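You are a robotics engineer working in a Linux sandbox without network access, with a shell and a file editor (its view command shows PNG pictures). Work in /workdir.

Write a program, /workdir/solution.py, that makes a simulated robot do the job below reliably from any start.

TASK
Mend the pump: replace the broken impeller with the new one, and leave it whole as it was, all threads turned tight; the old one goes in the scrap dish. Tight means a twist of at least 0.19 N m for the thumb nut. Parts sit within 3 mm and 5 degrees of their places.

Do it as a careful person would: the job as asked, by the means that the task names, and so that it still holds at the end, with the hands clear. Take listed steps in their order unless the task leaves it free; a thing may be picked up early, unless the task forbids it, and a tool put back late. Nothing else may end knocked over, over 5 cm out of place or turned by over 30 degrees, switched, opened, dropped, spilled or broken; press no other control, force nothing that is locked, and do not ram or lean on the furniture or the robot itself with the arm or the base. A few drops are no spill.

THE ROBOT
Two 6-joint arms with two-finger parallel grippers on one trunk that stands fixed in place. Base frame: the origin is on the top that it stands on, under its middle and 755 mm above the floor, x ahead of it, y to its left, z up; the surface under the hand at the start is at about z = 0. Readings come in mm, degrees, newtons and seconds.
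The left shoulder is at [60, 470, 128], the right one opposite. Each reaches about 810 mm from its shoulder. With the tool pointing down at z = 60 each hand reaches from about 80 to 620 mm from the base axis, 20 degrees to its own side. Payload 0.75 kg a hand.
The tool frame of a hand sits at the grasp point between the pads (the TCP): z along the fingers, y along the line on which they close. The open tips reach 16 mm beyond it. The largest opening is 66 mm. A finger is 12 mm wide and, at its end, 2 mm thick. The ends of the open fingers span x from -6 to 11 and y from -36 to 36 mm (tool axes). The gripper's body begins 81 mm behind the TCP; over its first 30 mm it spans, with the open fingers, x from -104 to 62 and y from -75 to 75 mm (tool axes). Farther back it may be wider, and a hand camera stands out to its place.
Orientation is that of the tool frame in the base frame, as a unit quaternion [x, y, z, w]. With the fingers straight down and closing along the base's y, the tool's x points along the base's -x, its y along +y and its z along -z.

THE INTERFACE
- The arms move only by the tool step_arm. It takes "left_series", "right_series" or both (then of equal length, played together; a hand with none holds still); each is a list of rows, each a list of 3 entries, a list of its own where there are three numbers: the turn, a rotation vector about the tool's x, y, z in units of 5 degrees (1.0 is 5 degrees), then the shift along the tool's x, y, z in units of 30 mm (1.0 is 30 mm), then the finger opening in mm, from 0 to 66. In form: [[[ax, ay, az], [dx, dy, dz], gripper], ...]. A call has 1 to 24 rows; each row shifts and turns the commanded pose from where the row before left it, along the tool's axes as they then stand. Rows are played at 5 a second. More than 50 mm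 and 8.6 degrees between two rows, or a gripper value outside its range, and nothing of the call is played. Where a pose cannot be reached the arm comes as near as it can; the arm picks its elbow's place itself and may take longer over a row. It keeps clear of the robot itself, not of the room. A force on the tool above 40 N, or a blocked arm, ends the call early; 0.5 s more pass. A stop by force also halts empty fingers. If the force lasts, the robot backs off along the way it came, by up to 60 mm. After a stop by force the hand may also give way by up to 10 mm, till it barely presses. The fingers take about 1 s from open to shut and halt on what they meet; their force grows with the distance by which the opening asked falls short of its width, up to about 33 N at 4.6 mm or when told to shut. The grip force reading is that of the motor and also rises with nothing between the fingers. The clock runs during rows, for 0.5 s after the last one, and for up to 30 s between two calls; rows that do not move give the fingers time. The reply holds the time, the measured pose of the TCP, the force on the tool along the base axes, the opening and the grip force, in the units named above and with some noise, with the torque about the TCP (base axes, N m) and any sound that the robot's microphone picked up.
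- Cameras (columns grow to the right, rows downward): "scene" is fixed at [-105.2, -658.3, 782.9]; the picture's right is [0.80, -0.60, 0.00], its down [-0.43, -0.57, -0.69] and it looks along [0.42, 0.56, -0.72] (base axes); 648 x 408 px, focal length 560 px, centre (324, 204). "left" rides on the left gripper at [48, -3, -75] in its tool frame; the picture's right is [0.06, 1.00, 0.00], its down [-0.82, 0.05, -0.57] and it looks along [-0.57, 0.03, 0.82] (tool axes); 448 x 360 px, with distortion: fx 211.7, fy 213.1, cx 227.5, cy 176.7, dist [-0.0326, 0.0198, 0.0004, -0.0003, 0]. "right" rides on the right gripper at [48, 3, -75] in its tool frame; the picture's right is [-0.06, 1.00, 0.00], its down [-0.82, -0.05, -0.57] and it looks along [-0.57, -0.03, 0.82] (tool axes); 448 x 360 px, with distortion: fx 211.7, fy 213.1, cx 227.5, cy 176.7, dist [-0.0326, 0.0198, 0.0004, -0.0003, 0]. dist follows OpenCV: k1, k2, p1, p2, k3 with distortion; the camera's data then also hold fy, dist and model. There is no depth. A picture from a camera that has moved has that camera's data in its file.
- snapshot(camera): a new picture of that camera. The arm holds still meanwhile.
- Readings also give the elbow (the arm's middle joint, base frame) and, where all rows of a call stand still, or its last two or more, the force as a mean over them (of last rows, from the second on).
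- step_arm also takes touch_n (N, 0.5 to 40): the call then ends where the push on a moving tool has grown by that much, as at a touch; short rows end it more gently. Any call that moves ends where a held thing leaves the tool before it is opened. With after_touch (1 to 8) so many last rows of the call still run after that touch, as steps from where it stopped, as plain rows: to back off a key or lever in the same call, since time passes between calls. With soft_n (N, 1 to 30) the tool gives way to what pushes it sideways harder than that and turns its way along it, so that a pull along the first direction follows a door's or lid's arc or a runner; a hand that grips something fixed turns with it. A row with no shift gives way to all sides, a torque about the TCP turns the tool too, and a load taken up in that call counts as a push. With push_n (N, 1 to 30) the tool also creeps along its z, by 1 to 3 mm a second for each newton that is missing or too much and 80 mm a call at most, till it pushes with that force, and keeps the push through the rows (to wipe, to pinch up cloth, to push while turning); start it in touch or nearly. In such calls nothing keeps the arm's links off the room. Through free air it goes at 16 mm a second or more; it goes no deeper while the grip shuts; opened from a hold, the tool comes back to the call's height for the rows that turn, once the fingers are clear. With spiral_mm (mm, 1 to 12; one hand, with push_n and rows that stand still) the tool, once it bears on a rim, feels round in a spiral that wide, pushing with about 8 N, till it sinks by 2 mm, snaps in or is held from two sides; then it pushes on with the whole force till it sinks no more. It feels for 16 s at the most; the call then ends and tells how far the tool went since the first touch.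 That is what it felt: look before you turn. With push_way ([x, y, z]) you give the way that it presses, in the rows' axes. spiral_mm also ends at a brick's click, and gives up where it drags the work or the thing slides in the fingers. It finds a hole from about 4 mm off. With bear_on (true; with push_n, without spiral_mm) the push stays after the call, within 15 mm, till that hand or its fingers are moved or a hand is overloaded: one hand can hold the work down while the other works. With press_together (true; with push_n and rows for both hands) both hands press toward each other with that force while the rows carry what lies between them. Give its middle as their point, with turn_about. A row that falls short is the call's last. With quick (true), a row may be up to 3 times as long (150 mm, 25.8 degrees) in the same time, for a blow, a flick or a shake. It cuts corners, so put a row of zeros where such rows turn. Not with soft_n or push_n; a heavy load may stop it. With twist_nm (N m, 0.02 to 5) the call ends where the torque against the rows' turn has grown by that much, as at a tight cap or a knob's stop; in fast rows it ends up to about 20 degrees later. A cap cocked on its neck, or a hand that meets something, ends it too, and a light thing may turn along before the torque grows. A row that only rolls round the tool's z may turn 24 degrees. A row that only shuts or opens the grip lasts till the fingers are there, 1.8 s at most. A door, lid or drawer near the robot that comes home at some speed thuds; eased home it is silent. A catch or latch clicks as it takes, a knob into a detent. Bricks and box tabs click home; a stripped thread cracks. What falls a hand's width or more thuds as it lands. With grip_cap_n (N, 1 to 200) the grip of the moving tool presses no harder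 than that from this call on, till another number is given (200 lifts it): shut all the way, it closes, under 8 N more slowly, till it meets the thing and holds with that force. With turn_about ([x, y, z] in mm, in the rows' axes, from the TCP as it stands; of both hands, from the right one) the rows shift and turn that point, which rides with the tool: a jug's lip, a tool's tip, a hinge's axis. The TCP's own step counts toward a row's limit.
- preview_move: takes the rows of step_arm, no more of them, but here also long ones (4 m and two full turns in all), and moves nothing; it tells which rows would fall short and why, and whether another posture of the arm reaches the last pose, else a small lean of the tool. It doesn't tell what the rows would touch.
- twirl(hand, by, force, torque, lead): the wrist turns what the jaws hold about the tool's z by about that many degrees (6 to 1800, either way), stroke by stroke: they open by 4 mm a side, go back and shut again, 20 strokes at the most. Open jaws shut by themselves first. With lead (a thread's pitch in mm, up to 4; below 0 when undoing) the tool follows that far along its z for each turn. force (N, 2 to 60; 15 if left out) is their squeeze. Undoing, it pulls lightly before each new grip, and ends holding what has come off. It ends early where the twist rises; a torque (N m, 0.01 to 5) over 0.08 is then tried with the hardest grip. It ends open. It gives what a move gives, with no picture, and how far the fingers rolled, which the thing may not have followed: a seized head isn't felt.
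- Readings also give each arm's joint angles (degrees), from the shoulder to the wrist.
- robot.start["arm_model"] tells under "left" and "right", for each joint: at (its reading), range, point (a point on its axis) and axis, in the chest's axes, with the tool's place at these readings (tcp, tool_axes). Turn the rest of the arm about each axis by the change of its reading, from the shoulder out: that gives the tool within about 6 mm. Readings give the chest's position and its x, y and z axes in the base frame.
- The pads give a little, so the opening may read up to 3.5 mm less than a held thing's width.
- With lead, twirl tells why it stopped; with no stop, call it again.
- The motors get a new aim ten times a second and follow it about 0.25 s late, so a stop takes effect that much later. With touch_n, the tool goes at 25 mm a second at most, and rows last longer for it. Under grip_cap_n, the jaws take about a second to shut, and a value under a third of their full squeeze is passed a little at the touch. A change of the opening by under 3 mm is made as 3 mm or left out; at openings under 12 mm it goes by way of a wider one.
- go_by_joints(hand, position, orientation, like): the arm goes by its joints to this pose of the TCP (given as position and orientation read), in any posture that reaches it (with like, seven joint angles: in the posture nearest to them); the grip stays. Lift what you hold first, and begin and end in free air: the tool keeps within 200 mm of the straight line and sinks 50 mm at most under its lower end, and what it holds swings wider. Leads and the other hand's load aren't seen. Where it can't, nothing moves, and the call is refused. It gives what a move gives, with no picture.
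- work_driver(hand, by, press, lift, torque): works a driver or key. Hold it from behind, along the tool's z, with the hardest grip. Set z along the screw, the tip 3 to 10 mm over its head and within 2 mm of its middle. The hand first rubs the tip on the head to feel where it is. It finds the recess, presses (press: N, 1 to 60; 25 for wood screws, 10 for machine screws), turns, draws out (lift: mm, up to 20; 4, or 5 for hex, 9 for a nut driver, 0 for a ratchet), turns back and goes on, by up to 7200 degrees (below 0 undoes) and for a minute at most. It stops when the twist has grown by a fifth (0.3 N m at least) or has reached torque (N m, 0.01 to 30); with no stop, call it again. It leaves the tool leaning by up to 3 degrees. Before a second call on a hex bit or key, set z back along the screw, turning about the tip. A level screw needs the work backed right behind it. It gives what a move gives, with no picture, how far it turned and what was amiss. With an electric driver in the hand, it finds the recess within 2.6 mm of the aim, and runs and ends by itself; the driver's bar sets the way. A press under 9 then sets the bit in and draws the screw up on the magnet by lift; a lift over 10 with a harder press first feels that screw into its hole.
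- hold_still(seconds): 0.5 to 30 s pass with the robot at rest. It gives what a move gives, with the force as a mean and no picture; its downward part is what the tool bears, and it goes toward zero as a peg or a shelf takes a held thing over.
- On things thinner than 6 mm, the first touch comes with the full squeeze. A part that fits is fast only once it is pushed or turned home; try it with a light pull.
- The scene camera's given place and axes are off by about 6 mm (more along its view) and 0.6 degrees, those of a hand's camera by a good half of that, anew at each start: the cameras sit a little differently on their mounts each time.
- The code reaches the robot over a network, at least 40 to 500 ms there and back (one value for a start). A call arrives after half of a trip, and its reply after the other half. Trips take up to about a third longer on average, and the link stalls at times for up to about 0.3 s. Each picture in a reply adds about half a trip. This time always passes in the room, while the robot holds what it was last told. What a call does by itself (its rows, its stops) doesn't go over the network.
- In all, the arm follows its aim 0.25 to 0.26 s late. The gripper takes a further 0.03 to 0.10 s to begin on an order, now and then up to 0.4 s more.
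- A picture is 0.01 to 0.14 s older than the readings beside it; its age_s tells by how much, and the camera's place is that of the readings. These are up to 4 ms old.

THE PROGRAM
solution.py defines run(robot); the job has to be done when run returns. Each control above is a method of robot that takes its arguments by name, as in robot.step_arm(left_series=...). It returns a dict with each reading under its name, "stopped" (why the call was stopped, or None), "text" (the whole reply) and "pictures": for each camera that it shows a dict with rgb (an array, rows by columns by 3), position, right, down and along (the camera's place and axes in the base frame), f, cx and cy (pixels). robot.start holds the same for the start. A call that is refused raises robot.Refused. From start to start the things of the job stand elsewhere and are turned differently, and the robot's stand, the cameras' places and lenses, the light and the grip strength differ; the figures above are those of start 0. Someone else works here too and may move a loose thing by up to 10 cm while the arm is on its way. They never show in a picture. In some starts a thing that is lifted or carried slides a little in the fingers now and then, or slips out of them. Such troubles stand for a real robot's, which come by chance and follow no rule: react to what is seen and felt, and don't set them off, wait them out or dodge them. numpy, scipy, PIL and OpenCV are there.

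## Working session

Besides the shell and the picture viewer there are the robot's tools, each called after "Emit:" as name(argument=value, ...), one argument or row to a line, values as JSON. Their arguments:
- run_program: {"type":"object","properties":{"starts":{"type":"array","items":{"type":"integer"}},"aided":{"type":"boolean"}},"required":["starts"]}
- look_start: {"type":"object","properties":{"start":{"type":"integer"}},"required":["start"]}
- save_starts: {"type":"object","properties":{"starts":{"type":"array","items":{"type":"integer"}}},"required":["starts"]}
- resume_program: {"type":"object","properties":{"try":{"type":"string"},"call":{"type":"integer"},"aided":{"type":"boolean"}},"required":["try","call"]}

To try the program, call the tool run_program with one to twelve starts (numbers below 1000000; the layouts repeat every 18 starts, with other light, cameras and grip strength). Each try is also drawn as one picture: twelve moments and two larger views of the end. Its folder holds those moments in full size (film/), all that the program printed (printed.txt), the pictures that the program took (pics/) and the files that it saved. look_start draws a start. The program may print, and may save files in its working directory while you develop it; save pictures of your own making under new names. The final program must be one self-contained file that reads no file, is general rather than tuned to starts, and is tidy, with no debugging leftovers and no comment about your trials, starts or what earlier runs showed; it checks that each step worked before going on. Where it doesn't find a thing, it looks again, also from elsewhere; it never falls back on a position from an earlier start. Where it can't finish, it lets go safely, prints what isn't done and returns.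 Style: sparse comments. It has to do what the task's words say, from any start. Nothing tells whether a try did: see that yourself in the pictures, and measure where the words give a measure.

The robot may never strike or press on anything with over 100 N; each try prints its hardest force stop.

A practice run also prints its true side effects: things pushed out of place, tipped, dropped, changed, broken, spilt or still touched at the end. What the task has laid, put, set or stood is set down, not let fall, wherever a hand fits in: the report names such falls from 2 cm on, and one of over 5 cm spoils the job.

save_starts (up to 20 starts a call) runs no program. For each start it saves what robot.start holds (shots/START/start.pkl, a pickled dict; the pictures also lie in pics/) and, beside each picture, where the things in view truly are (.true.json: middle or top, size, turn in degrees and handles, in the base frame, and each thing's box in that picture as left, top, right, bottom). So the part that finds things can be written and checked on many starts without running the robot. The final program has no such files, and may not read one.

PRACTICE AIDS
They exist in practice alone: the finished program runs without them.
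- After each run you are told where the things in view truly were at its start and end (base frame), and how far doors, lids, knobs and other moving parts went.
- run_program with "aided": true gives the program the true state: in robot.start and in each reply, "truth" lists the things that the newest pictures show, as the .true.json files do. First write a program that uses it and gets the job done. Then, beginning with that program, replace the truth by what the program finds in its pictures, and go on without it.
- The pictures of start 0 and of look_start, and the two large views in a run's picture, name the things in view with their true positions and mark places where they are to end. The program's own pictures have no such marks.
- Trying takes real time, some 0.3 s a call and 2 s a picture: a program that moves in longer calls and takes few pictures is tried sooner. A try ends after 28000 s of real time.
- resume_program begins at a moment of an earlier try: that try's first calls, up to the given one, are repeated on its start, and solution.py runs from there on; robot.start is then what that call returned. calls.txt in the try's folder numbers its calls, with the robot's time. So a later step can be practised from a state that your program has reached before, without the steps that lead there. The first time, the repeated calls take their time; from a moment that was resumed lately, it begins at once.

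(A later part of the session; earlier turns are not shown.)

```bash
cd /workdir/dev; cat src/c_vision.py src/d_parts.py
```

```text
TABLE, BLACK, WHITE, BRASS, STEEL, YELLOW, HOLE, BLUE, RED, PLATE, TRAY, TAN = range(12)
COLOURS = np.array([[150, 85, 50], [50, 47, 45], [195, 190, 178], [175, 125, 35], [150, 148, 142],
                    [190, 150, 30], [60, 50, 40], [35, 60, 140], [170, 45, 30], [200, 200, 200],
                    [120, 155, 180], [130, 95, 55]], float)
FINGER = np.array([[8.4, 0.2, 17.5], [-1.4, -0.2, 16.0], [-18.4, 4.7, -30.0], [17.3, 23.0, -30.0]])


class Solid:
    """An upright cylinder (size is a radius) or box (size is a pair of half widths) of a part."""

    def __init__(self, size, low, high, colour, edges="", at=np.eye(4)):
        self.size, self.low, self.high = size, low, high
        self.colour, self.edges, self.at = colour, edges, at
        self.round = np.isscalar(size)

    def moved(self, T):
        return Solid(self.size, self.low, self.high, self.colour, self.edges, T @ self.at)

    def depth(self, rays):
        """Where rays from the origin enter it."""
        eye = -self.at[:3, :3].T @ self.at[:3, 3]
        d = rays @ self.at[:3, :3]
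        d = np.where(np.abs(d) < 1e-9, 1e-9, d)
        ends = [(np.array([[self.low], [self.high]]) - eye[2]) / d[:, 2]]
        if self.round:
            a, b = d[:, 0] ** 2 + d[:, 1] ** 2, d[:, :2] @ eye[:2]
            root = np.sqrt(np.maximum(b * b - a * (eye[:2] @ eye[:2] - self.size ** 2), 0))
            ends.append(np.array([-b - root, -b + root]) / a)
        else:
            ends += [(np.array([[-h], [h]]) - eye[k]) / d[:, k] for k, h in enumerate(self.size)]
        enter, leave = np.min(ends, 1).max(0), np.max(ends, 1).min(0)
        return np.where((enter < leave) & (enter > 0), enter, np.inf)

    def outline(self, step, edges):
        """Points and tangents on its top (t), bottom (b) and side (s) edges, seen from the origin."""
        eye = -self.at[:3, :3].T @ self.at[:3, 3]
        step *= np.linalg.norm(eye - UP * self.high)
        levels = [z for z, key in ((self.low, "b"), (self.high, "t")) if key in edges]
        points, tangents, lines = [np.zeros((0, 3))], [np.zeros((0, 3))], []
        if self.round:
            a = np.linspace(0, 2 * np.pi, int(np.clip(6.3 * self.size / step, 12, 160)), endpoint=False)
            for z in levels:
                points.append(np.c_[np.cos(a), np.sin(a), 0 * a] * self.size + UP * z)
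                tangents.append(np.c_[-np.sin(a), np.cos(a), 0 * a])
            half = np.degrees(np.arccos(min(1.0, self.size / np.hypot(*eye[:2]))))
            corners = [polar(self.size, bearing(eye) + s * half) for s in (-1, 1) if half > 10]
        else:
            corners = np.array([[-1, -1, 0], [1, -1, 0], [1, 1, 0], [-1, 1, 0]]) * [*self.size, 0]
            lines = [(corners[k - 1] + UP * z, corners[k] + UP * z) for k in range(4) for z in levels]
        if "s" in edges:
            lines += [(c + UP * self.low, c + UP * self.high) for c in corners]
        for a, b in lines:
            seen = np.linalg.norm(np.cross(b - a, unit((a + b) / 2 - eye)))
            n = int(np.clip(seen / step, 1, 80))
            points.append(a + (np.arange(n)[:, None] + 0.5) / n * (b - a))
            tangents.append(np.tile(unit(b - a), (n, 1)))
        return apply(self.at, np.vstack(points)), np.vstack(tangents) @ self.at[:3, :3].T


def placed(solids, T):
    return [solid.moved(T) for solid in solids]


def cast(solids, rays, backdrop=TABLE):
    depths = np.array([solid.depth(rays) for solid in solids] + [np.full(len(rays), 1e6)])
    return depths.min(0), np.array([s.colour for s in solids] + [backdrop])[depths.argmin(0)]


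def tone(rgb):
    """Brightness and two colour contrasts, on a log scale."""
    r, g, b = np.moveaxis(np.log(rgb + 20.0), -1, 0)
    return np.stack([(r + g + b) / 6, r - b, 2 * g - r - b], -1)


def ramp(x, none, full):
    return np.clip((x - none) / (full - none), 0, 1)


def likeness(rgb):
    """How much each pixel looks like each colour, from 0 to 1."""
    rgb = cv2.GaussianBlur(rgb, (0, 0), 0.7)
    _, warm, green = np.moveaxis(tone(rgb), -1, 0)
    hue, chroma, light = np.degrees(np.arctan2(green, warm)), np.hypot(warm, green), rgb.max(2)
    table = ramp(hue, -28, -22) * ramp(hue, 8, 3) * ramp(chroma, 0.2, 0.3)
    wood = np.median(np.r_[hue[table > 0.5], np.full(5000, -9.0)])
    return {TABLE: table,
            BLACK: ramp(light, 180, 110) * ramp(chroma, 0.45, 0.3),
            WHITE: ramp(light, 80, 120) * ramp(chroma, 0.6, 0.4) * ramp(warm, -0.08, 0.02),
            BRASS: ramp(hue, 10, 18) * ramp(hue, 80, 65) * ramp(chroma, 0.35, 0.6),
            TAN: ramp(hue - wood, 3, 11) * ramp(hue, 35, 25) * ramp(chroma, 0.3, 0.45),
            RED: ramp(hue, -20, -27) * ramp(green, -0.2, -0.35) * (warm > 0),
            BLUE: ramp(warm, -0.25, -0.55),
            TRAY: ramp(warm, 0.02, -0.06) * ramp(light, 45, 65)}


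class View:
    """A picture with its camera."""

    def __init__(self, picture):
        self.rgb = np.asarray(picture["rgb"], np.float32)
        axes = np.column_stack([picture["right"], picture["down"], picture["along"]])
        self.stated = frame(picture["position"], rot(rotvec(axes)))
        self.pose = self.stated
        self.focal = np.array([picture["f"], picture.get("fy", picture["f"])])
        self.centre = np.array([picture["cx"], picture["cy"]]) - 0.5
        self.lens = picture.get("dist", np.zeros(5))
        self.size = np.array(self.rgb.shape[1::-1])
        self.hidden = np.zeros(self.rgb.shape[:2], bool)

    @cached_property
    def grain(self):
        """Each pixel's edge as a complex number: twice its direction, and its clearness from 0 to 1."""
        image = np.log(self.rgb + 20)
        slope = ndimage.gaussian_filter(image, (0.8, 0.8, 0), (0, 1, 0)) + 1j * ndimage.gaussian_filter(image, (0.8, 0.8, 0), (1, 0, 0))
        return (slope ** 2).sum(2) / ((np.abs(slope) ** 2).sum(2) + 0.01)

    @cached_property
    def likeness(self):
        return likeness(self.rgb)

    def plan(self, colour, cells, z=0.0):
        """The likeness to a colour at a map's cells on a level; NaN where they aren't seen."""
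        points = apply(inv(self.pose), cells + UP * z)
        pixels = self.pixels(points)
        seen = self.shows(pixels) & (points[..., 2] > 0.55 * np.linalg.norm(points, axis=-1))
        return np.where(seen, self.sample(pixels, self.likeness[colour])[..., 0], np.nan)

    def backdrop(self, pose, radius):
        """The colour that prevails around a place."""
        ring = np.array([pose[:3, 3] + polar(radius + 5, angle) for angle in range(0, 360, 15)])
        return max((TABLE, TRAY, RED, BLACK, WHITE), key=lambda colour: np.nansum(self.plan(colour, ring)))

    def distort(self, xy):
        k1, k2, p1, p2, k3 = self.lens
        x, y = xy[..., 0], xy[..., 1]
        r = np.minimum(x * x + y * y, 3.0)
        gain = 1 + r * (k1 + r * (k2 + r * k3))
        return np.stack([x * gain + 2 * p1 * x * y + p2 * (r + 2 * x * x),
                         y * gain + 2 * p2 * x * y + p1 * (r + 2 * y * y)], -1)

    def pixels(self, points):
        """Projects points given in the camera's frame."""
        return self.distort(points[..., :2] / np.maximum(points[..., 2:], 1.0)) * self.focal + self.centre

    def project(self, points):
        return self.pixels(apply(inv(self.pose), points))

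    def rays(self, pixels):
        seen = (np.asarray(pixels, float) - self.centre) / self.focal
        xy = seen
        for _ in range(5):
            xy = xy + seen - self.distort(xy)
        return np.concatenate([xy, np.ones_like(xy[..., :1])], -1)

    def on_level(self, pixels, z):
        d = self.rays(pixels) @ self.pose[:3, :3].T
        return self.pose[:3, 3] + d * (z - self.pose[2, 3]) / np.minimum(d[..., 2:], -0.02)

    def sample(self, pixels, image=None):
        image = np.atleast_3d(self.rgb if image is None else image)
        where = [pixels[..., 1], pixels[..., 0]]
        return np.stack([ndimage.map_coordinates(image[..., k], where, order=1, mode="nearest")
                         for k in range(image.shape[2])], -1)

    def inside(self, pixels, border=4):
        return np.all((pixels > border) & (pixels < self.size - 1 - border), -1)

    def shows(self, pixels):
        x, y = np.moveaxis(np.clip(pixels, 0, self.size - 1).astype(int), -1, 0)
        return self.inside(pixels) & ~self.hidden[y, x]

    def hide_fingers(self, mount, width, margin=3):
        front, inner, heel, outer = FINGER
        heel, shoulder = inner + 1.6 * (heel - inner), front + 0.75 * (outer - front)
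        corners = np.array([front, inner, heel, heel + [0, 90, 0], shoulder + [0, 90, 0], shoulder, front])
        rim = np.vstack([np.linspace(a, b, 8) for a, b in zip(corners, corners[1:])]) + [0, width / 2, 0]
        mask = np.zeros(self.rgb.shape[:2], np.uint8)
        for side in (-1, 1):
            cv2.fillPoly(mask, [self.pixels(apply(inv(mount), rim * [1, side, 1])).round().astype(np.int32)], 1)
        self.hidden = ndimage.binary_dilation(mask, iterations=margin)

    def behind(self, solids, level):
        """This view without the pixels in which the solids stand out above a level."""
        view, rays = copy(self), self.rays(np.indices(self.size).T.reshape(-1, 2))
        depth = cast(placed(solids, inv(self.pose)), rays)[0]
        covered = (depth < 1e5) & (apply(self.pose, rays * depth[:, None])[:, 2] > level)
        view.hidden = self.hidden | ndimage.binary_dilation(covered.reshape(self.hidden.shape), iterations=3)
        return view

    def find_edges(self, pixels, normals, before, after, reach):
        """Looks along the normals for the step between two colours: places and weights."""
        offsets = np.arange(-reach - 3, reach + 3.01, 0.5)
        line = pixels[:, None] + offsets[:, None] * normals[:, None]
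        along = normals[:, None, ::-1] * [-0.9, 0.9]
        colour = (self.sample(line - along) + self.sample(line) + self.sample(line + along)) / 3
        level = np.einsum("nkc,nc->nk", tone(colour), unit(tone(COLOURS[after]) - tone(COLOURS[before])))
        rise = level[:, 8:-4] - level[:, 4:-8]
        rows = np.arange(len(pixels))
        index = (rise * np.exp(-0.6 * (offsets[6:-6] / reach) ** 2)).argmax(1)
        strength, index = rise[rows, index], index + 6
        for _ in range(2):
            window = colour[rows[:, None], np.clip(index[:, None] + np.arange(-4, 5), 0, len(offsets) - 1)]
            step = window[:, -1] - window[:, 0]
            slope = np.maximum(np.einsum("nkc,nc->nk", np.diff(window, axis=1), unit(step)), 0) ** 2
            offset = offsets[index] + slope @ (np.arange(8) / 2 - 1.75) / (slope.sum(1) + 1e-9)
            index = np.clip(np.round(2 * (offset - offsets[0])).astype(int), 0, len(offsets) - 1)
        weight = np.clip((strength - 0.03) / 0.1, 0, 1) * np.clip(np.linalg.norm(step, axis=1) / 30, 0, 1)
        return pixels + offset[:, None] * normals, weight

    def normals(self, points, tangents):
        return unit(self.pixels(points + 0.1 * tangents) - self.pixels(points))[:, ::-1] * [1, -1]

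    def contour(self, solids, around, backdrop, clear=2.5):
        """Visible edge points of solids in the camera's frame, with the colours on either side."""
        points, tangents = map(np.vstack, zip(*[s.outline(2.2 / self.focal[0], s.edges) for s in solids if s.edges]))
        keep = (points[:, 2] > 20) & self.shows(self.pixels(points))
        points, tangents = points[keep], tangents[keep]
        scene = solids + around
        keep = cast(scene, points / points[:, 2:])[0] > points[:, 2] - 0.5
        points, normals = points[keep], self.normals(points[keep], tangents[keep])
        probes = self.pixels(points) + np.array([-clear, -0.3, 0.3, clear])[:, None, None] * normals
        far, before, after, beyond = cast(scene, self.rays(probes).reshape(-1, 3), backdrop)[1].reshape(4, -1)
        keep = (far == before) & (after == beyond) & (COLOURS[before] != COLOURS[after]).any(1)
        return points[keep], normals[keep], before[keep], after[keep]


class Fit:
    """Moves a part's pose, within a spread, till its outline lies on the edges in the views."""

    def __init__(self, views, solids, guess, spread, around=(), backdrop=TABLE, reaches=(8, 5, 3, 2, 2), clear=2.5):
        self.pose, self.score, self.count, self.marks = guess, 0.0, 0, []
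        self.information = np.zeros((6, 6))
        prior = np.diag(1 / np.array(spread, float) ** 2)
        for reach in reaches:
            self.marks = []
            for view in views:
                T = inv(view.pose) @ self.pose
                points, normals, before, after = view.contour(
                    placed(solids, T), placed(around, inv(view.pose)), backdrop, clear)
                if len(points):
                    found, weight = view.find_edges(view.pixels(points), normals, before, after, reach)
                    self.marks.append((view, apply(inv(T), points), normals, found, weight))
            if not self.marks:
                return
            weight = np.concatenate([mark[4] for mark in self.marks])
            for _ in range(4):
                misses = self.misses(self.pose)
                J = np.column_stack([(self.misses(self.pose @ nudge(0.02 * e)) - misses) / 0.02 for e in np.eye(6)])
                w = weight / (1 + (4 * misses / reach) ** 2) / (0.4 * reach) ** 2
                self.information = J.T @ (w[:, None] * J)
                away = gap(inv(guess) @ self.pose, np.eye(4))
                self.pose = self.pose @ nudge(-np.linalg.solve(self.information + prior, J.T @ (w * misses) + prior @ away))
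        self.good = weight * (np.abs(self.misses(self.pose)) < 1.0)
        self.count, self.score = self.good.sum(), self.good.mean()

    def misses(self, pose):
        return np.concatenate([((view.project(apply(pose, points)) - found) * normals).sum(1)
                               for view, points, normals, found, _ in self.marks])


def grid(centre, radius, step):
    span = np.arange(-radius, radius + step / 2, step)
    return np.stack(np.meshgrid(centre[0] + span, centre[1] + span, [0.0], indexing="ij"), -1)[:, :, 0]


def search(views, marks, guess, radius, turn=0.0, count=3):
    """The places within radius and turn of a guess where the marks' colours match best."""
    step, margin = 2.0 if radius < 100 else 3.0, 48
    cells = grid(guess[:3, 3], radius + margin * step, step)
    plans = {}
    for colour, z in {(colour, point[2]) for colour, point, _ in marks}:
        seen = np.array([view.plan(colour, cells, guess[2, 3] + z) for view in views])
        mean = np.nan_to_num(seen[0], nan=0.3) if len(views) == 1 else np.nansum(seen, 0) / np.maximum(np.isfinite(seen).sum(0), 2)
        plans[colour, z] = ndimage.gaussian_filter(mean, 0.8)
    yaws = bearing(guess[:2, 0]) + np.arange(-turn, turn + 1, 5.0)
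    cells = cells[margin:-margin, margin:-margin]
    scores = np.zeros((len(yaws), len(cells), len(cells)), np.float32)
    for score, R in zip(scores, map(rz, yaws)):
        for colour, point, weight in marks:
            i, j = margin + np.round(R @ point / step).astype(int)[:2]
            score += weight * plans[colour, point[2]][i:i + len(cells), j:j + len(cells)]
    scores /= sum(weight for *_, weight in marks if weight > 0)
    found = []
    for _ in range(count):
        k, i, j = np.unravel_index(scores.argmax(), scores.shape)
        found.append((float(scores[k, i, j]), frame(cells[i, j] + UP * guess[2, 3], rz(yaws[k]))))
        near = np.linalg.norm(cells - cells[i, j], axis=-1) < 15
        scores[(np.abs(wrap(yaws - yaws[k])) < 30)[:, None, None] & near] = -1
    return found


def finger_outline(view, mount):
    """Points on the fingers' outline in the tool's frame, and their outward normals in the picture."""
    front, inner, heel, outer = FINGER + [0, view.width / 2, 0]
    points, tangents = [], []
    for side in (-1, 1):
        for a, b, first, last, n in ((front, inner, 0.2, 0.8, 8), (inner, heel, 0.05, 0.95, 24), (outer, front, 0.4, 0.92, 16)):
            points.append((a + np.linspace(first, last, n)[:, None] * (b - a)) * [1, side, 1])
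            tangents.append(np.tile(unit(a - b) * [side, 1, side], (n, 1)))
    points = np.vstack(points)
    return points, view.normals(apply(inv(mount), points), np.vstack(tangents) @ mount[:3, :3])
STUD_ANGLES = (0, 115, -115)
STUDS = [polar(52, angle) for angle in STUD_ANGLES]
FLANGE_Z, SHAFT_TOP, STUD_TOP, PUMP_TOP, TRAY_Z, DISH_Z = 56.0, 84.0, 103.0, 124.0, 6.0, 4.0


def spots(colour, radius, z, weight, count=6, centre=np.zeros(3)):
    """Marks on a circle where a colour is (or, with a weight under 0, is not) to be seen."""
    return [(colour, centre + polar(radius, 360 * (k + 0.5) / count) + UP * z, weight / count) for k in range(count)]


@dataclass(eq=False)
class Part:
    """A part's shape (mm, from the middle of its foot), its seat in the pump and how it is gripped."""
    name: str
    solids: list
    marks: list
    seat: np.ndarray
    radius: float
    height: float
    grip: tuple
    width: float
    opening: float
    period: float = 0.0
    phase: float = 0.0
    waist: float = 0.0
    rests: tuple = (0,)
    steady: float = 25.0

    @property
    def span(self):
        return min(2 * self.radius + 14, 66)

    def attitudes(self, yaw):
        """The ways in which it can come to rest."""
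        level = [rz(yaw + turn) @ rot((0, slant, 0)) for slant in (0, 180) for turn in range(0, 90, 10 if self.period == 90 else 90)]
        return level + [rz(turn) @ rot((0, slant, 0)) @ rz(45) for slant in self.rests[1:-1] for turn in range(0, 360, 15)]

    def waist_height(self, R):
        """How high the waist is when the part rests in this attitude."""
        return max(s.size * np.hypot(*R[:2, 2]) + (self.waist - z) * R[2, 2] for s in self.solids if s.round for z in (s.low, s.high))


def impeller(colour):
    vanes = [Solid((21, 1.2), 2.7, 16.5, colour, "ts", frame(R=rz(angle))) for angle in (0, 90)]
    return [Solid(21, 0, 2.7, colour, "t"), Solid(7, 2.7, 20, colour), Solid(3.4, -0.01, 20.01, HOLE, "tb")] + vanes


def housing():
    outlet = frame((0, 0, 20.5), rot((0, -90, 0)))
    solids = [Solid(32, 0, 40, WHITE, "tbs"), Solid(15, 40, 68, WHITE, "t"), Solid(16.2, 40, 63, WHITE),
              Solid(11, 67.99, 68.01, HOLE, "t"), Solid(10.5, 20, 53, WHITE, "s", outlet), Solid(11.7, 53, 64, WHITE, "", outlet)]
    for angle, stud in zip(STUD_ANGLES, STUDS):
        solids += [Solid(9, 2, 40, WHITE, "ts", frame(stud)), Solid((10, 2), 4, 36, WHITE, "", frame(0.7 * stud, rz(angle)))]
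    return solids


MOTOR = [Solid((68, 75), 0, 6, PLATE, "t"), Solid(63, 50, FLANGE_Z, BLACK, "tbs"), Solid(45, 6, 50, BLACK),
         Solid((21, 36), 6, 44, YELLOW, at=frame((-41, 0, 0))), Solid(27.5, FLANGE_Z, 58.6, RED, "tb")]
MOTOR += [Solid(3, FLANGE_Z, STUD_TOP - 7, BLACK, at=frame(stud)) for stud in STUDS]
MOTOR += [Solid(3, STUD_TOP - 7, STUD_TOP, STEEL, "s", frame(stud)) for stud in STUDS]

DISH = [Solid((65, 5), 0, 30, RED, at=frame((0, y, 0))) for y in (-45, 45)]
DISH += [Solid((5, 50), 0, 30, RED, at=frame((x, 0, 0))) for x in (-60, 60)]

HOUSING = Part("housing", housing(),
               spots(WHITE, 24, 40, 2, 10) + spots(WHITE, 13, 68, 1) + spots(WHITE, 44, 40, -1.5, 6)
               + spots(WHITE, 4, 30, 0.5, 3, polar(52, 180)) + sum((spots(WHITE, 6, 40, 0.7, 4, stud) for stud in STUDS), []),
               frame(UP * FLANGE_Z), radius=64, height=68, grip=(2.5, 66), width=29, opening=50, period=360)
NUTS = [Part("thumb nut", [Solid(12.6, 5.6, 16, BRASS, "tb"), Solid(8, 0, 5.6, BRASS), Solid(3.35, -0.01, 16.01, HOLE, "tb")],
             spots(BRASS, 8, 16, 1, 8) + spots(BRASS, 21, 16, -0.6, 8),
             frame(stud + UP * 96), radius=13, height=16, grip=(0, 22), width=22, opening=36, period=45, phase=22.5,
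             waist=10.8, rests=(0, 50, 90, 180)) for stud in STUDS]
CAP = Part("shaft cap", [Solid(8, 0, 12.7, BLUE, "tbs"), Solid(6.7, 12.7, 14, BLUE, "t"), Solid(3.2, -0.01, 8, HOLE)],
           spots(BLUE, 4, 14, 1) + spots(BLUE, 15, 14, -0.6, 8),
           frame(UP * 76), radius=8, height=14, grip=(2.5, 19), width=15, opening=30, waist=7, rests=(0, 90, 180))
OLD = Part("broken impeller", impeller(TAN), spots(TAN, 14, 5, 1, 12) + spots(TAN, 29, 5, -0.8, 12),
           frame(UP * FLANGE_Z), radius=21, height=20, grip=(2.5, 23.5), width=15, opening=36, period=90, phase=45,
           waist=1.4, rests=(0, 112, 129, 180), steady=45)
NEW = Part("new impeller", impeller(WHITE), spots(WHITE, 14, 5, 1, 12) + spots(WHITE, 30, 5, -0.8, 12),
           frame(UP * FLANGE_Z), radius=21, height=20, grip=(2.5, 23), width=40, opening=56, period=90,
           waist=1.4, rests=(0, 112, 180), steady=45)


def pump_solids(fitted):
    return MOTOR + [solid.moved(part.seat) for part in fitted for solid in part.solids if solid.round or part is HOUSING]


def pump_marks(fitted):
    marks = spots(BLACK, 45, FLANGE_Z, 1.5, 6)
    marks += [(WHITE, np.array([x, y, 6.0]), 0.2) for x in (-61, 61) for y in (-68, 68)]
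    if HOUSING not in fitted:
        return marks + spots(RED, 26, 59, 4, 16) + spots(RED, 15, 59, -2) + spots(RED, 38, 59, -2)
    for part in (HOUSING, *NUTS):
        if part in fitted:
            marks += [(colour, apply(part.seat, point), weight) for colour, point, weight in part.marks
                      if part is not HOUSING or np.hypot(*point[:2]) < 45 or point[2] < 40]
    return marks


def align_vanes(view, pose):
    """Turns an impeller's pose to where its vanes show as ridges."""
    angles = np.arange(0.0, 360.0, 1.5)
    turns = np.array([rz(angle) for angle in angles])
    strips = np.array([[[r, side, 16.5] for r in np.arange(9.0, 19.0)] for side in (-2.2, 0.0, 2.2)])
    pixels = view.project(apply(pose, np.einsum("aij,skj->aski", turns, strips)))
    before, on, after = np.moveaxis(tone(view.sample(pixels))[..., 0], 1, 0)
    ridge = np.clip(on - np.maximum(before, after), 0, 0.05) * view.shows(pixels[:, 1])
    score = ndimage.gaussian_filter1d(ridge.sum(1).reshape(4, -1).sum(0), 2, mode="wrap")
    return pose @ frame(R=rz(wrap(angles[score.argmax()], 90)))


def recognise(views, part, places, attitudes):
    """Ranks attitudes by how well the part's edges run along the pictures' grain, each on the best of the places."""
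    ranked, middle = [], places.mean(0)
    for R in attitudes:
        waist, scores = middle + UP * part.waist_height(R), np.zeros(len(places))
        pose = frame(waist - part.waist * R[:, 2], R)
        for view in views:
            solids = placed(part.solids, inv(view.pose) @ pose)
            points, tangents = map(np.vstack, zip(*[s.outline((1 if s.colour == HOLE else 2) / view.focal[0], "tbs")
                                                    for s in solids if s.high - s.low > 2]))
            keep = (cast(solids, points / points[:, 2:])[0] > points[:, 2] - 0.3) & view.shows(view.pixels(points))
            normals = view.normals(points[keep], tangents[keep]) @ [1, 1j]
            pixels = view.pixels(points[keep]) + (view.project(waist + places - middle) - view.project(waist))[:, None]
            x, y = np.moveaxis(np.clip(pixels.round(), 0, view.size - 1).astype(int), -1, 0)
            scores += (view.grain[y, x] @ normals.conj() ** 2).real - 0.2 * len(normals)
        ranked.append((float(scores.max()) / len(views), shifted(pose, places[scores.argmax()] - middle)))
    return sorted(ranked, key=lambda entry: -entry[0])
```

```bash
cd /workdir/dev; cat src/e_hand.py src/g_run.py rec.py main1.py main2.py
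```

```text
CELL = 5.0
CELLS = grid((300, -150), 600, CELL)
FLATS, PINCH = 22.85, np.array([3.5, 0.0, 12.0])


def cells_from(pose):
    return np.linalg.norm(CELLS[..., :2] - pose[:2, 3], axis=-1)


def largest_patch(mask):
    labels, count = ndimage.label(ndimage.binary_fill_holes(mask))
    return (labels == ndimage.sum(mask, labels, np.arange(count + 1)).argmax()) & (labels > 0)


@cache
def envelope(opening):
    """Points on the outside of the fingers and the gripper's body, in the tool's frame."""
    box = np.mgrid[-108:67:6, -78:79:6, -186:-77:12].reshape(3, -1).T
    points = [box[(box[:, 2] == -78) | (np.abs(box[:, 0] + 21) == 87) | (np.abs(box[:, 1]) == 78)]]
    for z in range(17, -80, -6):
        back, front, thick = (np.interp(z, (-81, -30, 17), sizes) for sizes in ((-40, -19, -2), (30, 18, 9), (42, 23, 3)))
        points.append(list(product(np.linspace(back, front, 5), np.outer((-1, 1), opening / 2 + np.linspace(0, thick, 4)).flat, [z])))
    return np.vstack(points)


def clash(T, opening, relief):
    """How deep the hand at this pose dips into a map of heights."""
    points = apply(T, envelope(opening))
    heights = ndimage.map_coordinates(relief, ((points - CELLS[0, 0])[:, :2] / CELL).T, order=1, mode="nearest")
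    return max(0.0, (heights - points[:, 2]).max())


def pinch_pose(point, heading, lean):
    return hand_pose(point, heading, lean) @ frame(-PINCH)


def drawn_back(T):
    return shifted(T @ frame(-UP * 45), UP * 10)


class Hand(Arm):
    """An arm with its camera and its load; it calibrates itself on what it sees."""

    def __init__(self, robot, side):
        super().__init__(robot, side)
        self.stated_mount = inv(self.nominal(self.q)) @ View(robot.start["pictures"][side]).stated
        self.mount = self.likely_mount = self.stated_mount
        self.mount_spread, self.sightings = np.array([4, 4, 6, 0.4, 0.4, 0.4]), []
        self.load, self.held, self.lost = None, None, None
        self.floor, self.far_edge = None, None

    def send(self, rows, aim, **options):
        stopped = super().send(rows, aim, **options)
        if self.load and self.width < 0.5 * self.load.width:
            self.lost, self.load = self.load, None
            raise Trouble(f"the {self.lost.name} slipped out")
        return stopped

    def load_solids(self):
        return placed(self.load.solids, self.pose @ self.held) if self.load else []

    def grip_pose(self, part, pose, heading):
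        ahead, height = part.grip
        return hand_pose(pose[:3, 3] + polar(ahead, heading) + UP * height, heading)

    def take(self, part, pose, width=None):
        """Shuts on a part that lies at this pose; the pads centre it and set it square."""
        if part.period < 90 and upright(pose):
            pose = frame(pose[:3, 3], rz(self.heading - part.phase))
        held, opening = inv(self.pose) @ pose, self.opening
        self.grip(0)
        if part not in NUTS or np.abs(held[:3, 3] - [0, 0, 22]).max() > 2: note(self, "take", part.name, held[:3, 3])  #D
        if not -3 < self.width - (width or part.width) < 4:
            self.grip(opening)
            return False
        square = rot(np.degrees(np.cross(held[:3, 2], held[:3, 2] * [1, 0, 1])))
        self.load, self.held = part, frame(held[:3, 3] * [1, 0, 1], square @ held[:3, :3])
        return True

    def take_flats(self, nut, pose):
        """Shuts on a nut's flats; a grip on its corners is wider, and would let it roll aside."""
        for turn in (15, 15, 22.5, 15, 15):
            if not self.take(nut, pose):
                return False
            if self.width < FLATS:
                return True
            note(self, "corners")  #D
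            self.release(32)
            self.roll(self.q[5] - np.copysign(turn, self.q[5]))
        return self.take(nut, pose)

    def centre(self, nut):
        """Grips a nut anew across the first grip, which brings it onto the wrist's axis."""
        pose = self.pose @ self.held
        self.release(nut.opening)
        self.roll(self.q[5] - np.copysign(90, self.q[5]))
        if not self.take_flats(nut, pose):
            raise Trouble("the thumb nut couldn't be gripped again")

    def release(self, opening):
        self.load = None
        self.relax()
        self.grip(opening)

    def check_load(self, view, around):
        """Measures where the load sits between the fingers."""
        part, tool = self.load, self.actual(view.q)
        yaw = 3.0 if part.period >= 90 else 0.01
        spread = (0.05, 0.5, 1) if part in NUTS else (1, 0.5, 0.1)
        fit = Fit([view], part.solids, tool @ self.held, (*spread, 0.1, 0.3, yaw), around, reaches=(4, 3, 2, 2))
        free = Fit([view], part.solids, tool @ self.held, (4, 1, 4, 1, 5, yaw), around)
        note(self, "in hand", part.name, *[x for f in (fit, free) for x in (round(f.count), f.score, gap(inv(tool) @ f.pose, self.held).round(1))])  #D
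        if free.count > 1.2 * fit.count:
            fit = free
        if fit.score > 0.4:
            self.held = inv(tool) @ fit.pose

    def look(self):
        view = View(self.robot.snapshot(camera=self.side)["pictures"][self.side])
        q = self.solve(view.stated @ inv(self.stated_mount), self.q, self.nominal)
        view.q, view.width = self.q if q is None else q, self.width
        return self.locate(view)

    def locate(self, view):
        view.pose = self.actual(view.q) @ self.mount
        view.hide_fingers(self.mount, view.width)
        return view

    def fit_mount(self, views):
        """Refines where the camera sits from the fingers' outline, if that is clear and agrees with the rest."""
        x = np.zeros(6)
        for reach in (6, 4, 3, 2):
            marks = []
            for view in views:
                mount = self.mount @ nudge(x)
                points, normals = finger_outline(view, mount)
                colours = np.ones(len(points), int)
                found, weight = view.find_edges(view.pixels(apply(inv(mount), points)), normals, BLACK * colours, WHITE * colours, reach)
                marks.append((view, points, normals, found, np.sqrt(weight) * view.inside(found)))

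            def misses(x):
                back = inv(self.mount @ nudge(x))
                return np.concatenate([((view.pixels(apply(back, points)) - found) * normals).sum(1) * weight
                                       for view, points, normals, found, weight in marks] + [x / [2, 2, 2, 0.15, 0.15, 0.15]])

            x = least_squares(misses, x, loss="cauchy", f_scale=reach / 4).x
        note(self, "fingers", np.mean(np.abs(misses(x)) < 1), x, gap(self.mount, self.stated_mount))  #D
        if np.mean(np.abs(misses(x)) < 1) > 0.8 and np.linalg.norm(x[:3]) < 5:
            self.likely_mount, self.mount_spread = self.mount @ nudge(x), np.array([1, 1, 0.5, 0.3, 0.3, 0.3])

    def map_floor(self, views, landmark):
        """Marks how far each cell lies inside (or, under 0, outside) the bare table and the tray."""
        table = np.array([self.locate(view).plan(TABLE, CELLS) for view in views])
        tray = np.array([view.plan(TRAY, CELLS, 16) for view in views])
        self.floor = {}
        for colour, bare in ((TABLE, (table > 0.5).any(0)), (TRAY, np.nansum(tray, 0) > 0.5 * np.isfinite(tray).sum(0))):
            bare = ndimage.binary_opening(ndimage.binary_closing(bare), iterations=3)
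            bare = largest_patch(bare & (CELLS[..., 0] > 100)) if colour == TRAY else bare
            self.floor[colour] = CELL * (ndimage.distance_transform_edt(bare) - ndimage.distance_transform_edt(~bare))
        self.far_edge = np.max(CELLS[self.floor[TRAY] > 0, 0] + 10, initial=landmark[0, 3] + 70)

    def on_floor(self, pose):
        cell = np.unravel_index(cells_from(pose).argmin(), CELLS.shape[:2])
        return max(inside[cell] for inside in self.floor.values()) > -20

    def sight(self, view, fit, centre):
        """Keeps a sighting of the fixed landmark."""
        about = np.eye(6)
        about[:3, 3:] = np.radians(np.cross(np.eye(3), -np.asarray(centre, float)))
        covariance = about @ np.linalg.inv(fit.information + 1e-3 * np.eye(6)) @ about.T
        covariance += np.diag([0.15, 0.15, 0.15, 0.05, 0.05, 0.05]) ** 2
        whiten = np.linalg.cholesky(np.linalg.inv(covariance)).T
        self.sightings.append((view.q, inv(view.pose) @ fit.pose @ frame(centre), frame(centre), whiten))

    def calibrate(self, landmark, level):
        """Fits the arm's errors, the camera's mount and the landmark's place to the sightings."""
        def unpack(x):
            return x[:11], self.likely_mount @ nudge(x[11:17]), frame((x[17], x[18], level), rz(x[19]))

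        def misses(x):
            errors, mount, place = unpack(x)
            out = [errors / [2, 1.5, 1.5, 4, 4, 4, 8, 8, 1.5, 0.5, 0.5], x[11:17] / self.mount_spread]
            for q, seen, centre, whiten in self.sightings:
                out.append(whiten @ gap(inv(place @ centre) @ self.actual(q, errors) @ mount @ seen, np.eye(4)))
            return np.concatenate(out)

        x = np.r_[self.errors, gap(inv(self.likely_mount) @ self.mount, np.eye(4)), landmark[:2, 3], bearing(landmark[:2, 0])]
        result = least_squares(misses, x, loss="soft_l1", f_scale=2.0, max_nfev=15)
        self.errors, self.mount, landmark = unpack(result.x)
        self.residual = result.fun  #D
        return landmark


def attempt(job, step, tries):
    """Runs a step till it works; says whether it did."""
    for _ in range(tries):
        try:
            step()
            return True
        except (Trouble, job.right.robot.Refused) as trouble:
            print(f"Trouble: {trouble}")
            note(job.right, "TROUBLE", trouble)  #D
        with suppress(Trouble, job.right.robot.Refused):
            job.recover()
    return False


def run(robot):
    job = Job(robot)
    left = job.steps()
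    while left and attempt(job, left[0][1], 5):
        left.pop(0)
    attempt(job, job.withdraw, 3)
    print("Not done: " + "; ".join(name for name, _ in left) if left else "The pump is mended.")
import re, pickle, traceback, time, builtins
np.set_printoptions(precision=2, suppress=True, linewidth=300, legacy='1.25')
class Rec:
    def __init__(s, robot):
        s._r=robot; s.start=robot.start; s.Refused=robot.Refused; s.log=[('start',{},dict(robot.start))]; s.base=0
    def __getattr__(s,name):
        f=getattr(s._r,name)
        def g(**kw):
            r=f(**kw); s.log.append((name,kw,dict(r))); return r
        return g
    def dump(s):
        pickle.dump(s.log,open('rec.pkl','wb'))
    def n(s): return s.base+len(s.log)-1
def log(*a):
    open('log.txt','a').write(re.sub(r' +',' ',' '.join(str(x) for x in a)).replace('[ ','[').replace(' ]',']').replace('-0. ','0 ').replace('0. ','0 ')+'\n')
def note(h,*a):
    log(h.robot.n(),round(h.reply['time']),h.side[0],*[round(x,2) if isinstance(x,float) else x for x in a],f'|Fz {h.force[2]:.0f} Tz {h.torque[2]} w {h.width}')
def words(h):
    return ' | '.join(l for l in h.reply['text'].split('\n') if l and not l.startswith(('left_','right_','chest','time')))[:300]
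def things(h,names=('nut','motor','housing','cap','impeller'),scene=False):
    if 'truth' not in h.robot.start: return ''
    r=h.robot.snapshot(camera='scene' if scene else h.side)
    return '; '.join([' '.join(str(x) for x in (t['name'].split()[-1][:3],*[round(c) for c in t['centre']],round(t['yaw']),t['tilt'])) for t in r['truth'] if 'centre' in t and any(n in t['name'] for n in names)])
class Keeper(pickle.Pickler):
    def persistent_id(s,o):
        if isinstance(o,Rec): return 'robot'
        if isinstance(o,Part): return [k for k,p in enumerate([OLD,NEW,CAP,HOUSING,*NUTS]) if p is o][0]
        if isinstance(o,type) and o.__name__ in ('Job','Hand','View'): return o.__name__
class Loader(pickle.Unpickler):
    def persistent_load(s,k):
        return s.robot if k=='robot' else [OLD,NEW,CAP,HOUSING,*NUTS][k] if isinstance(k,int) else globals()[k]
def keep(job,k):
    robot=job.right.robot
    Keeper(open(f'{k}.ck','wb')).dump((robot.n(),job)); log('=== CHECKPOINT',k,'call',robot.n(),'time',max(job.right.reply['time'],job.left.reply['time']),job.steps()[k][0] if k<len(job.steps()) else 'end')
def back(robot,path):
    l=Loader(open('/workdir/runs/'+path+'.ck','rb')); l.robot=robot; n,job=l.load(); robot.base=n
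    return job
def rank(R):
    seen=[];out=[]
    for sc,P in R:
        r=round(tilt(P)); y=round(bearing(P[:2,2 if r%180 else 0]))
        if not any(r==r2 and (abs(wrap(y-y2))<60 or r%180==0) for y2,r2 in seen): seen.append((y,r)); out.append(f'{sc:.0f}:{r}/{y}')
    return ' '.join(out[:3])+f' at {R[0][1][:3,3].round(1)}'
def run(robot):
    robot=Rec(robot)
    try:
        job=back(robot,FROM) if FROM else Job(robot); first=int(FROM.split('/')[1]) if FROM else 0
        for k,(name,step) in enumerate(job.steps()):
            if first<=k<UPTO:
                keep(job,k)
                if not attempt(job,step,4): log('GAVE UP',name); break
        else:
            keep(job,min(UPTO,k+1)); log('DONE')
        attempt(job,job.withdraw,3); log('tally',np.bincount(job.right.tally))
    except Exception:
        log(traceback.format_exc()); print('failed')
    finally:
        robot.dump()
def run(robot):
    robot=Rec(robot); rng=np.random.default_rng(int(abs(robot.start['right_position'][0])*10)+UPTO); due=[0]
    plain=Hand.send
    def send(self,rows,aim,**o):
        if self.load and len(rows)>3 and not o and self.load not in job.fitted and due[0]>0 and np.abs(np.array([r[1] for r in rows])).sum()>.3:
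            due[0]-=len(rows)
            if due[0]<=0:
                k=len(rows)+due[0]-1; w=min(self.width+14,66.); z=[[0,0,0],[0,0,0]]
                Arm.send(self,rows[:k]+[[r[0],r[1],w] for r in rows[k:k+2]]+[z+[w],z+[0.]],aim); self.aim,self.adrift=self.q,True
                self.lost,self.load=self.load,None; raise Trouble(f'the {self.lost.name} was DROPPED')
        return plain(self,rows,aim,**o)
    Hand.send=send
    try:
        job=back(robot,FROM) if FROM else Job(robot); first=int(FROM.split('/')[1]) if FROM else 0
        for k,(name,step) in enumerate(job.steps()):
            if first<=k:
                keep(job,k); due[0]=int(rng.integers(3,34)) if rng.random()<PDROP else 0
                if not attempt(job,step,4): log('GAVE UP',name); break
        else:
            keep(job,k+1); log('DONE')
        due[0]=0; attempt(job,job.withdraw,3)
    except Exception:
        log(traceback.format_exc()); print('failed')
    finally:
        robot.dump()
PDROP=0.3
```

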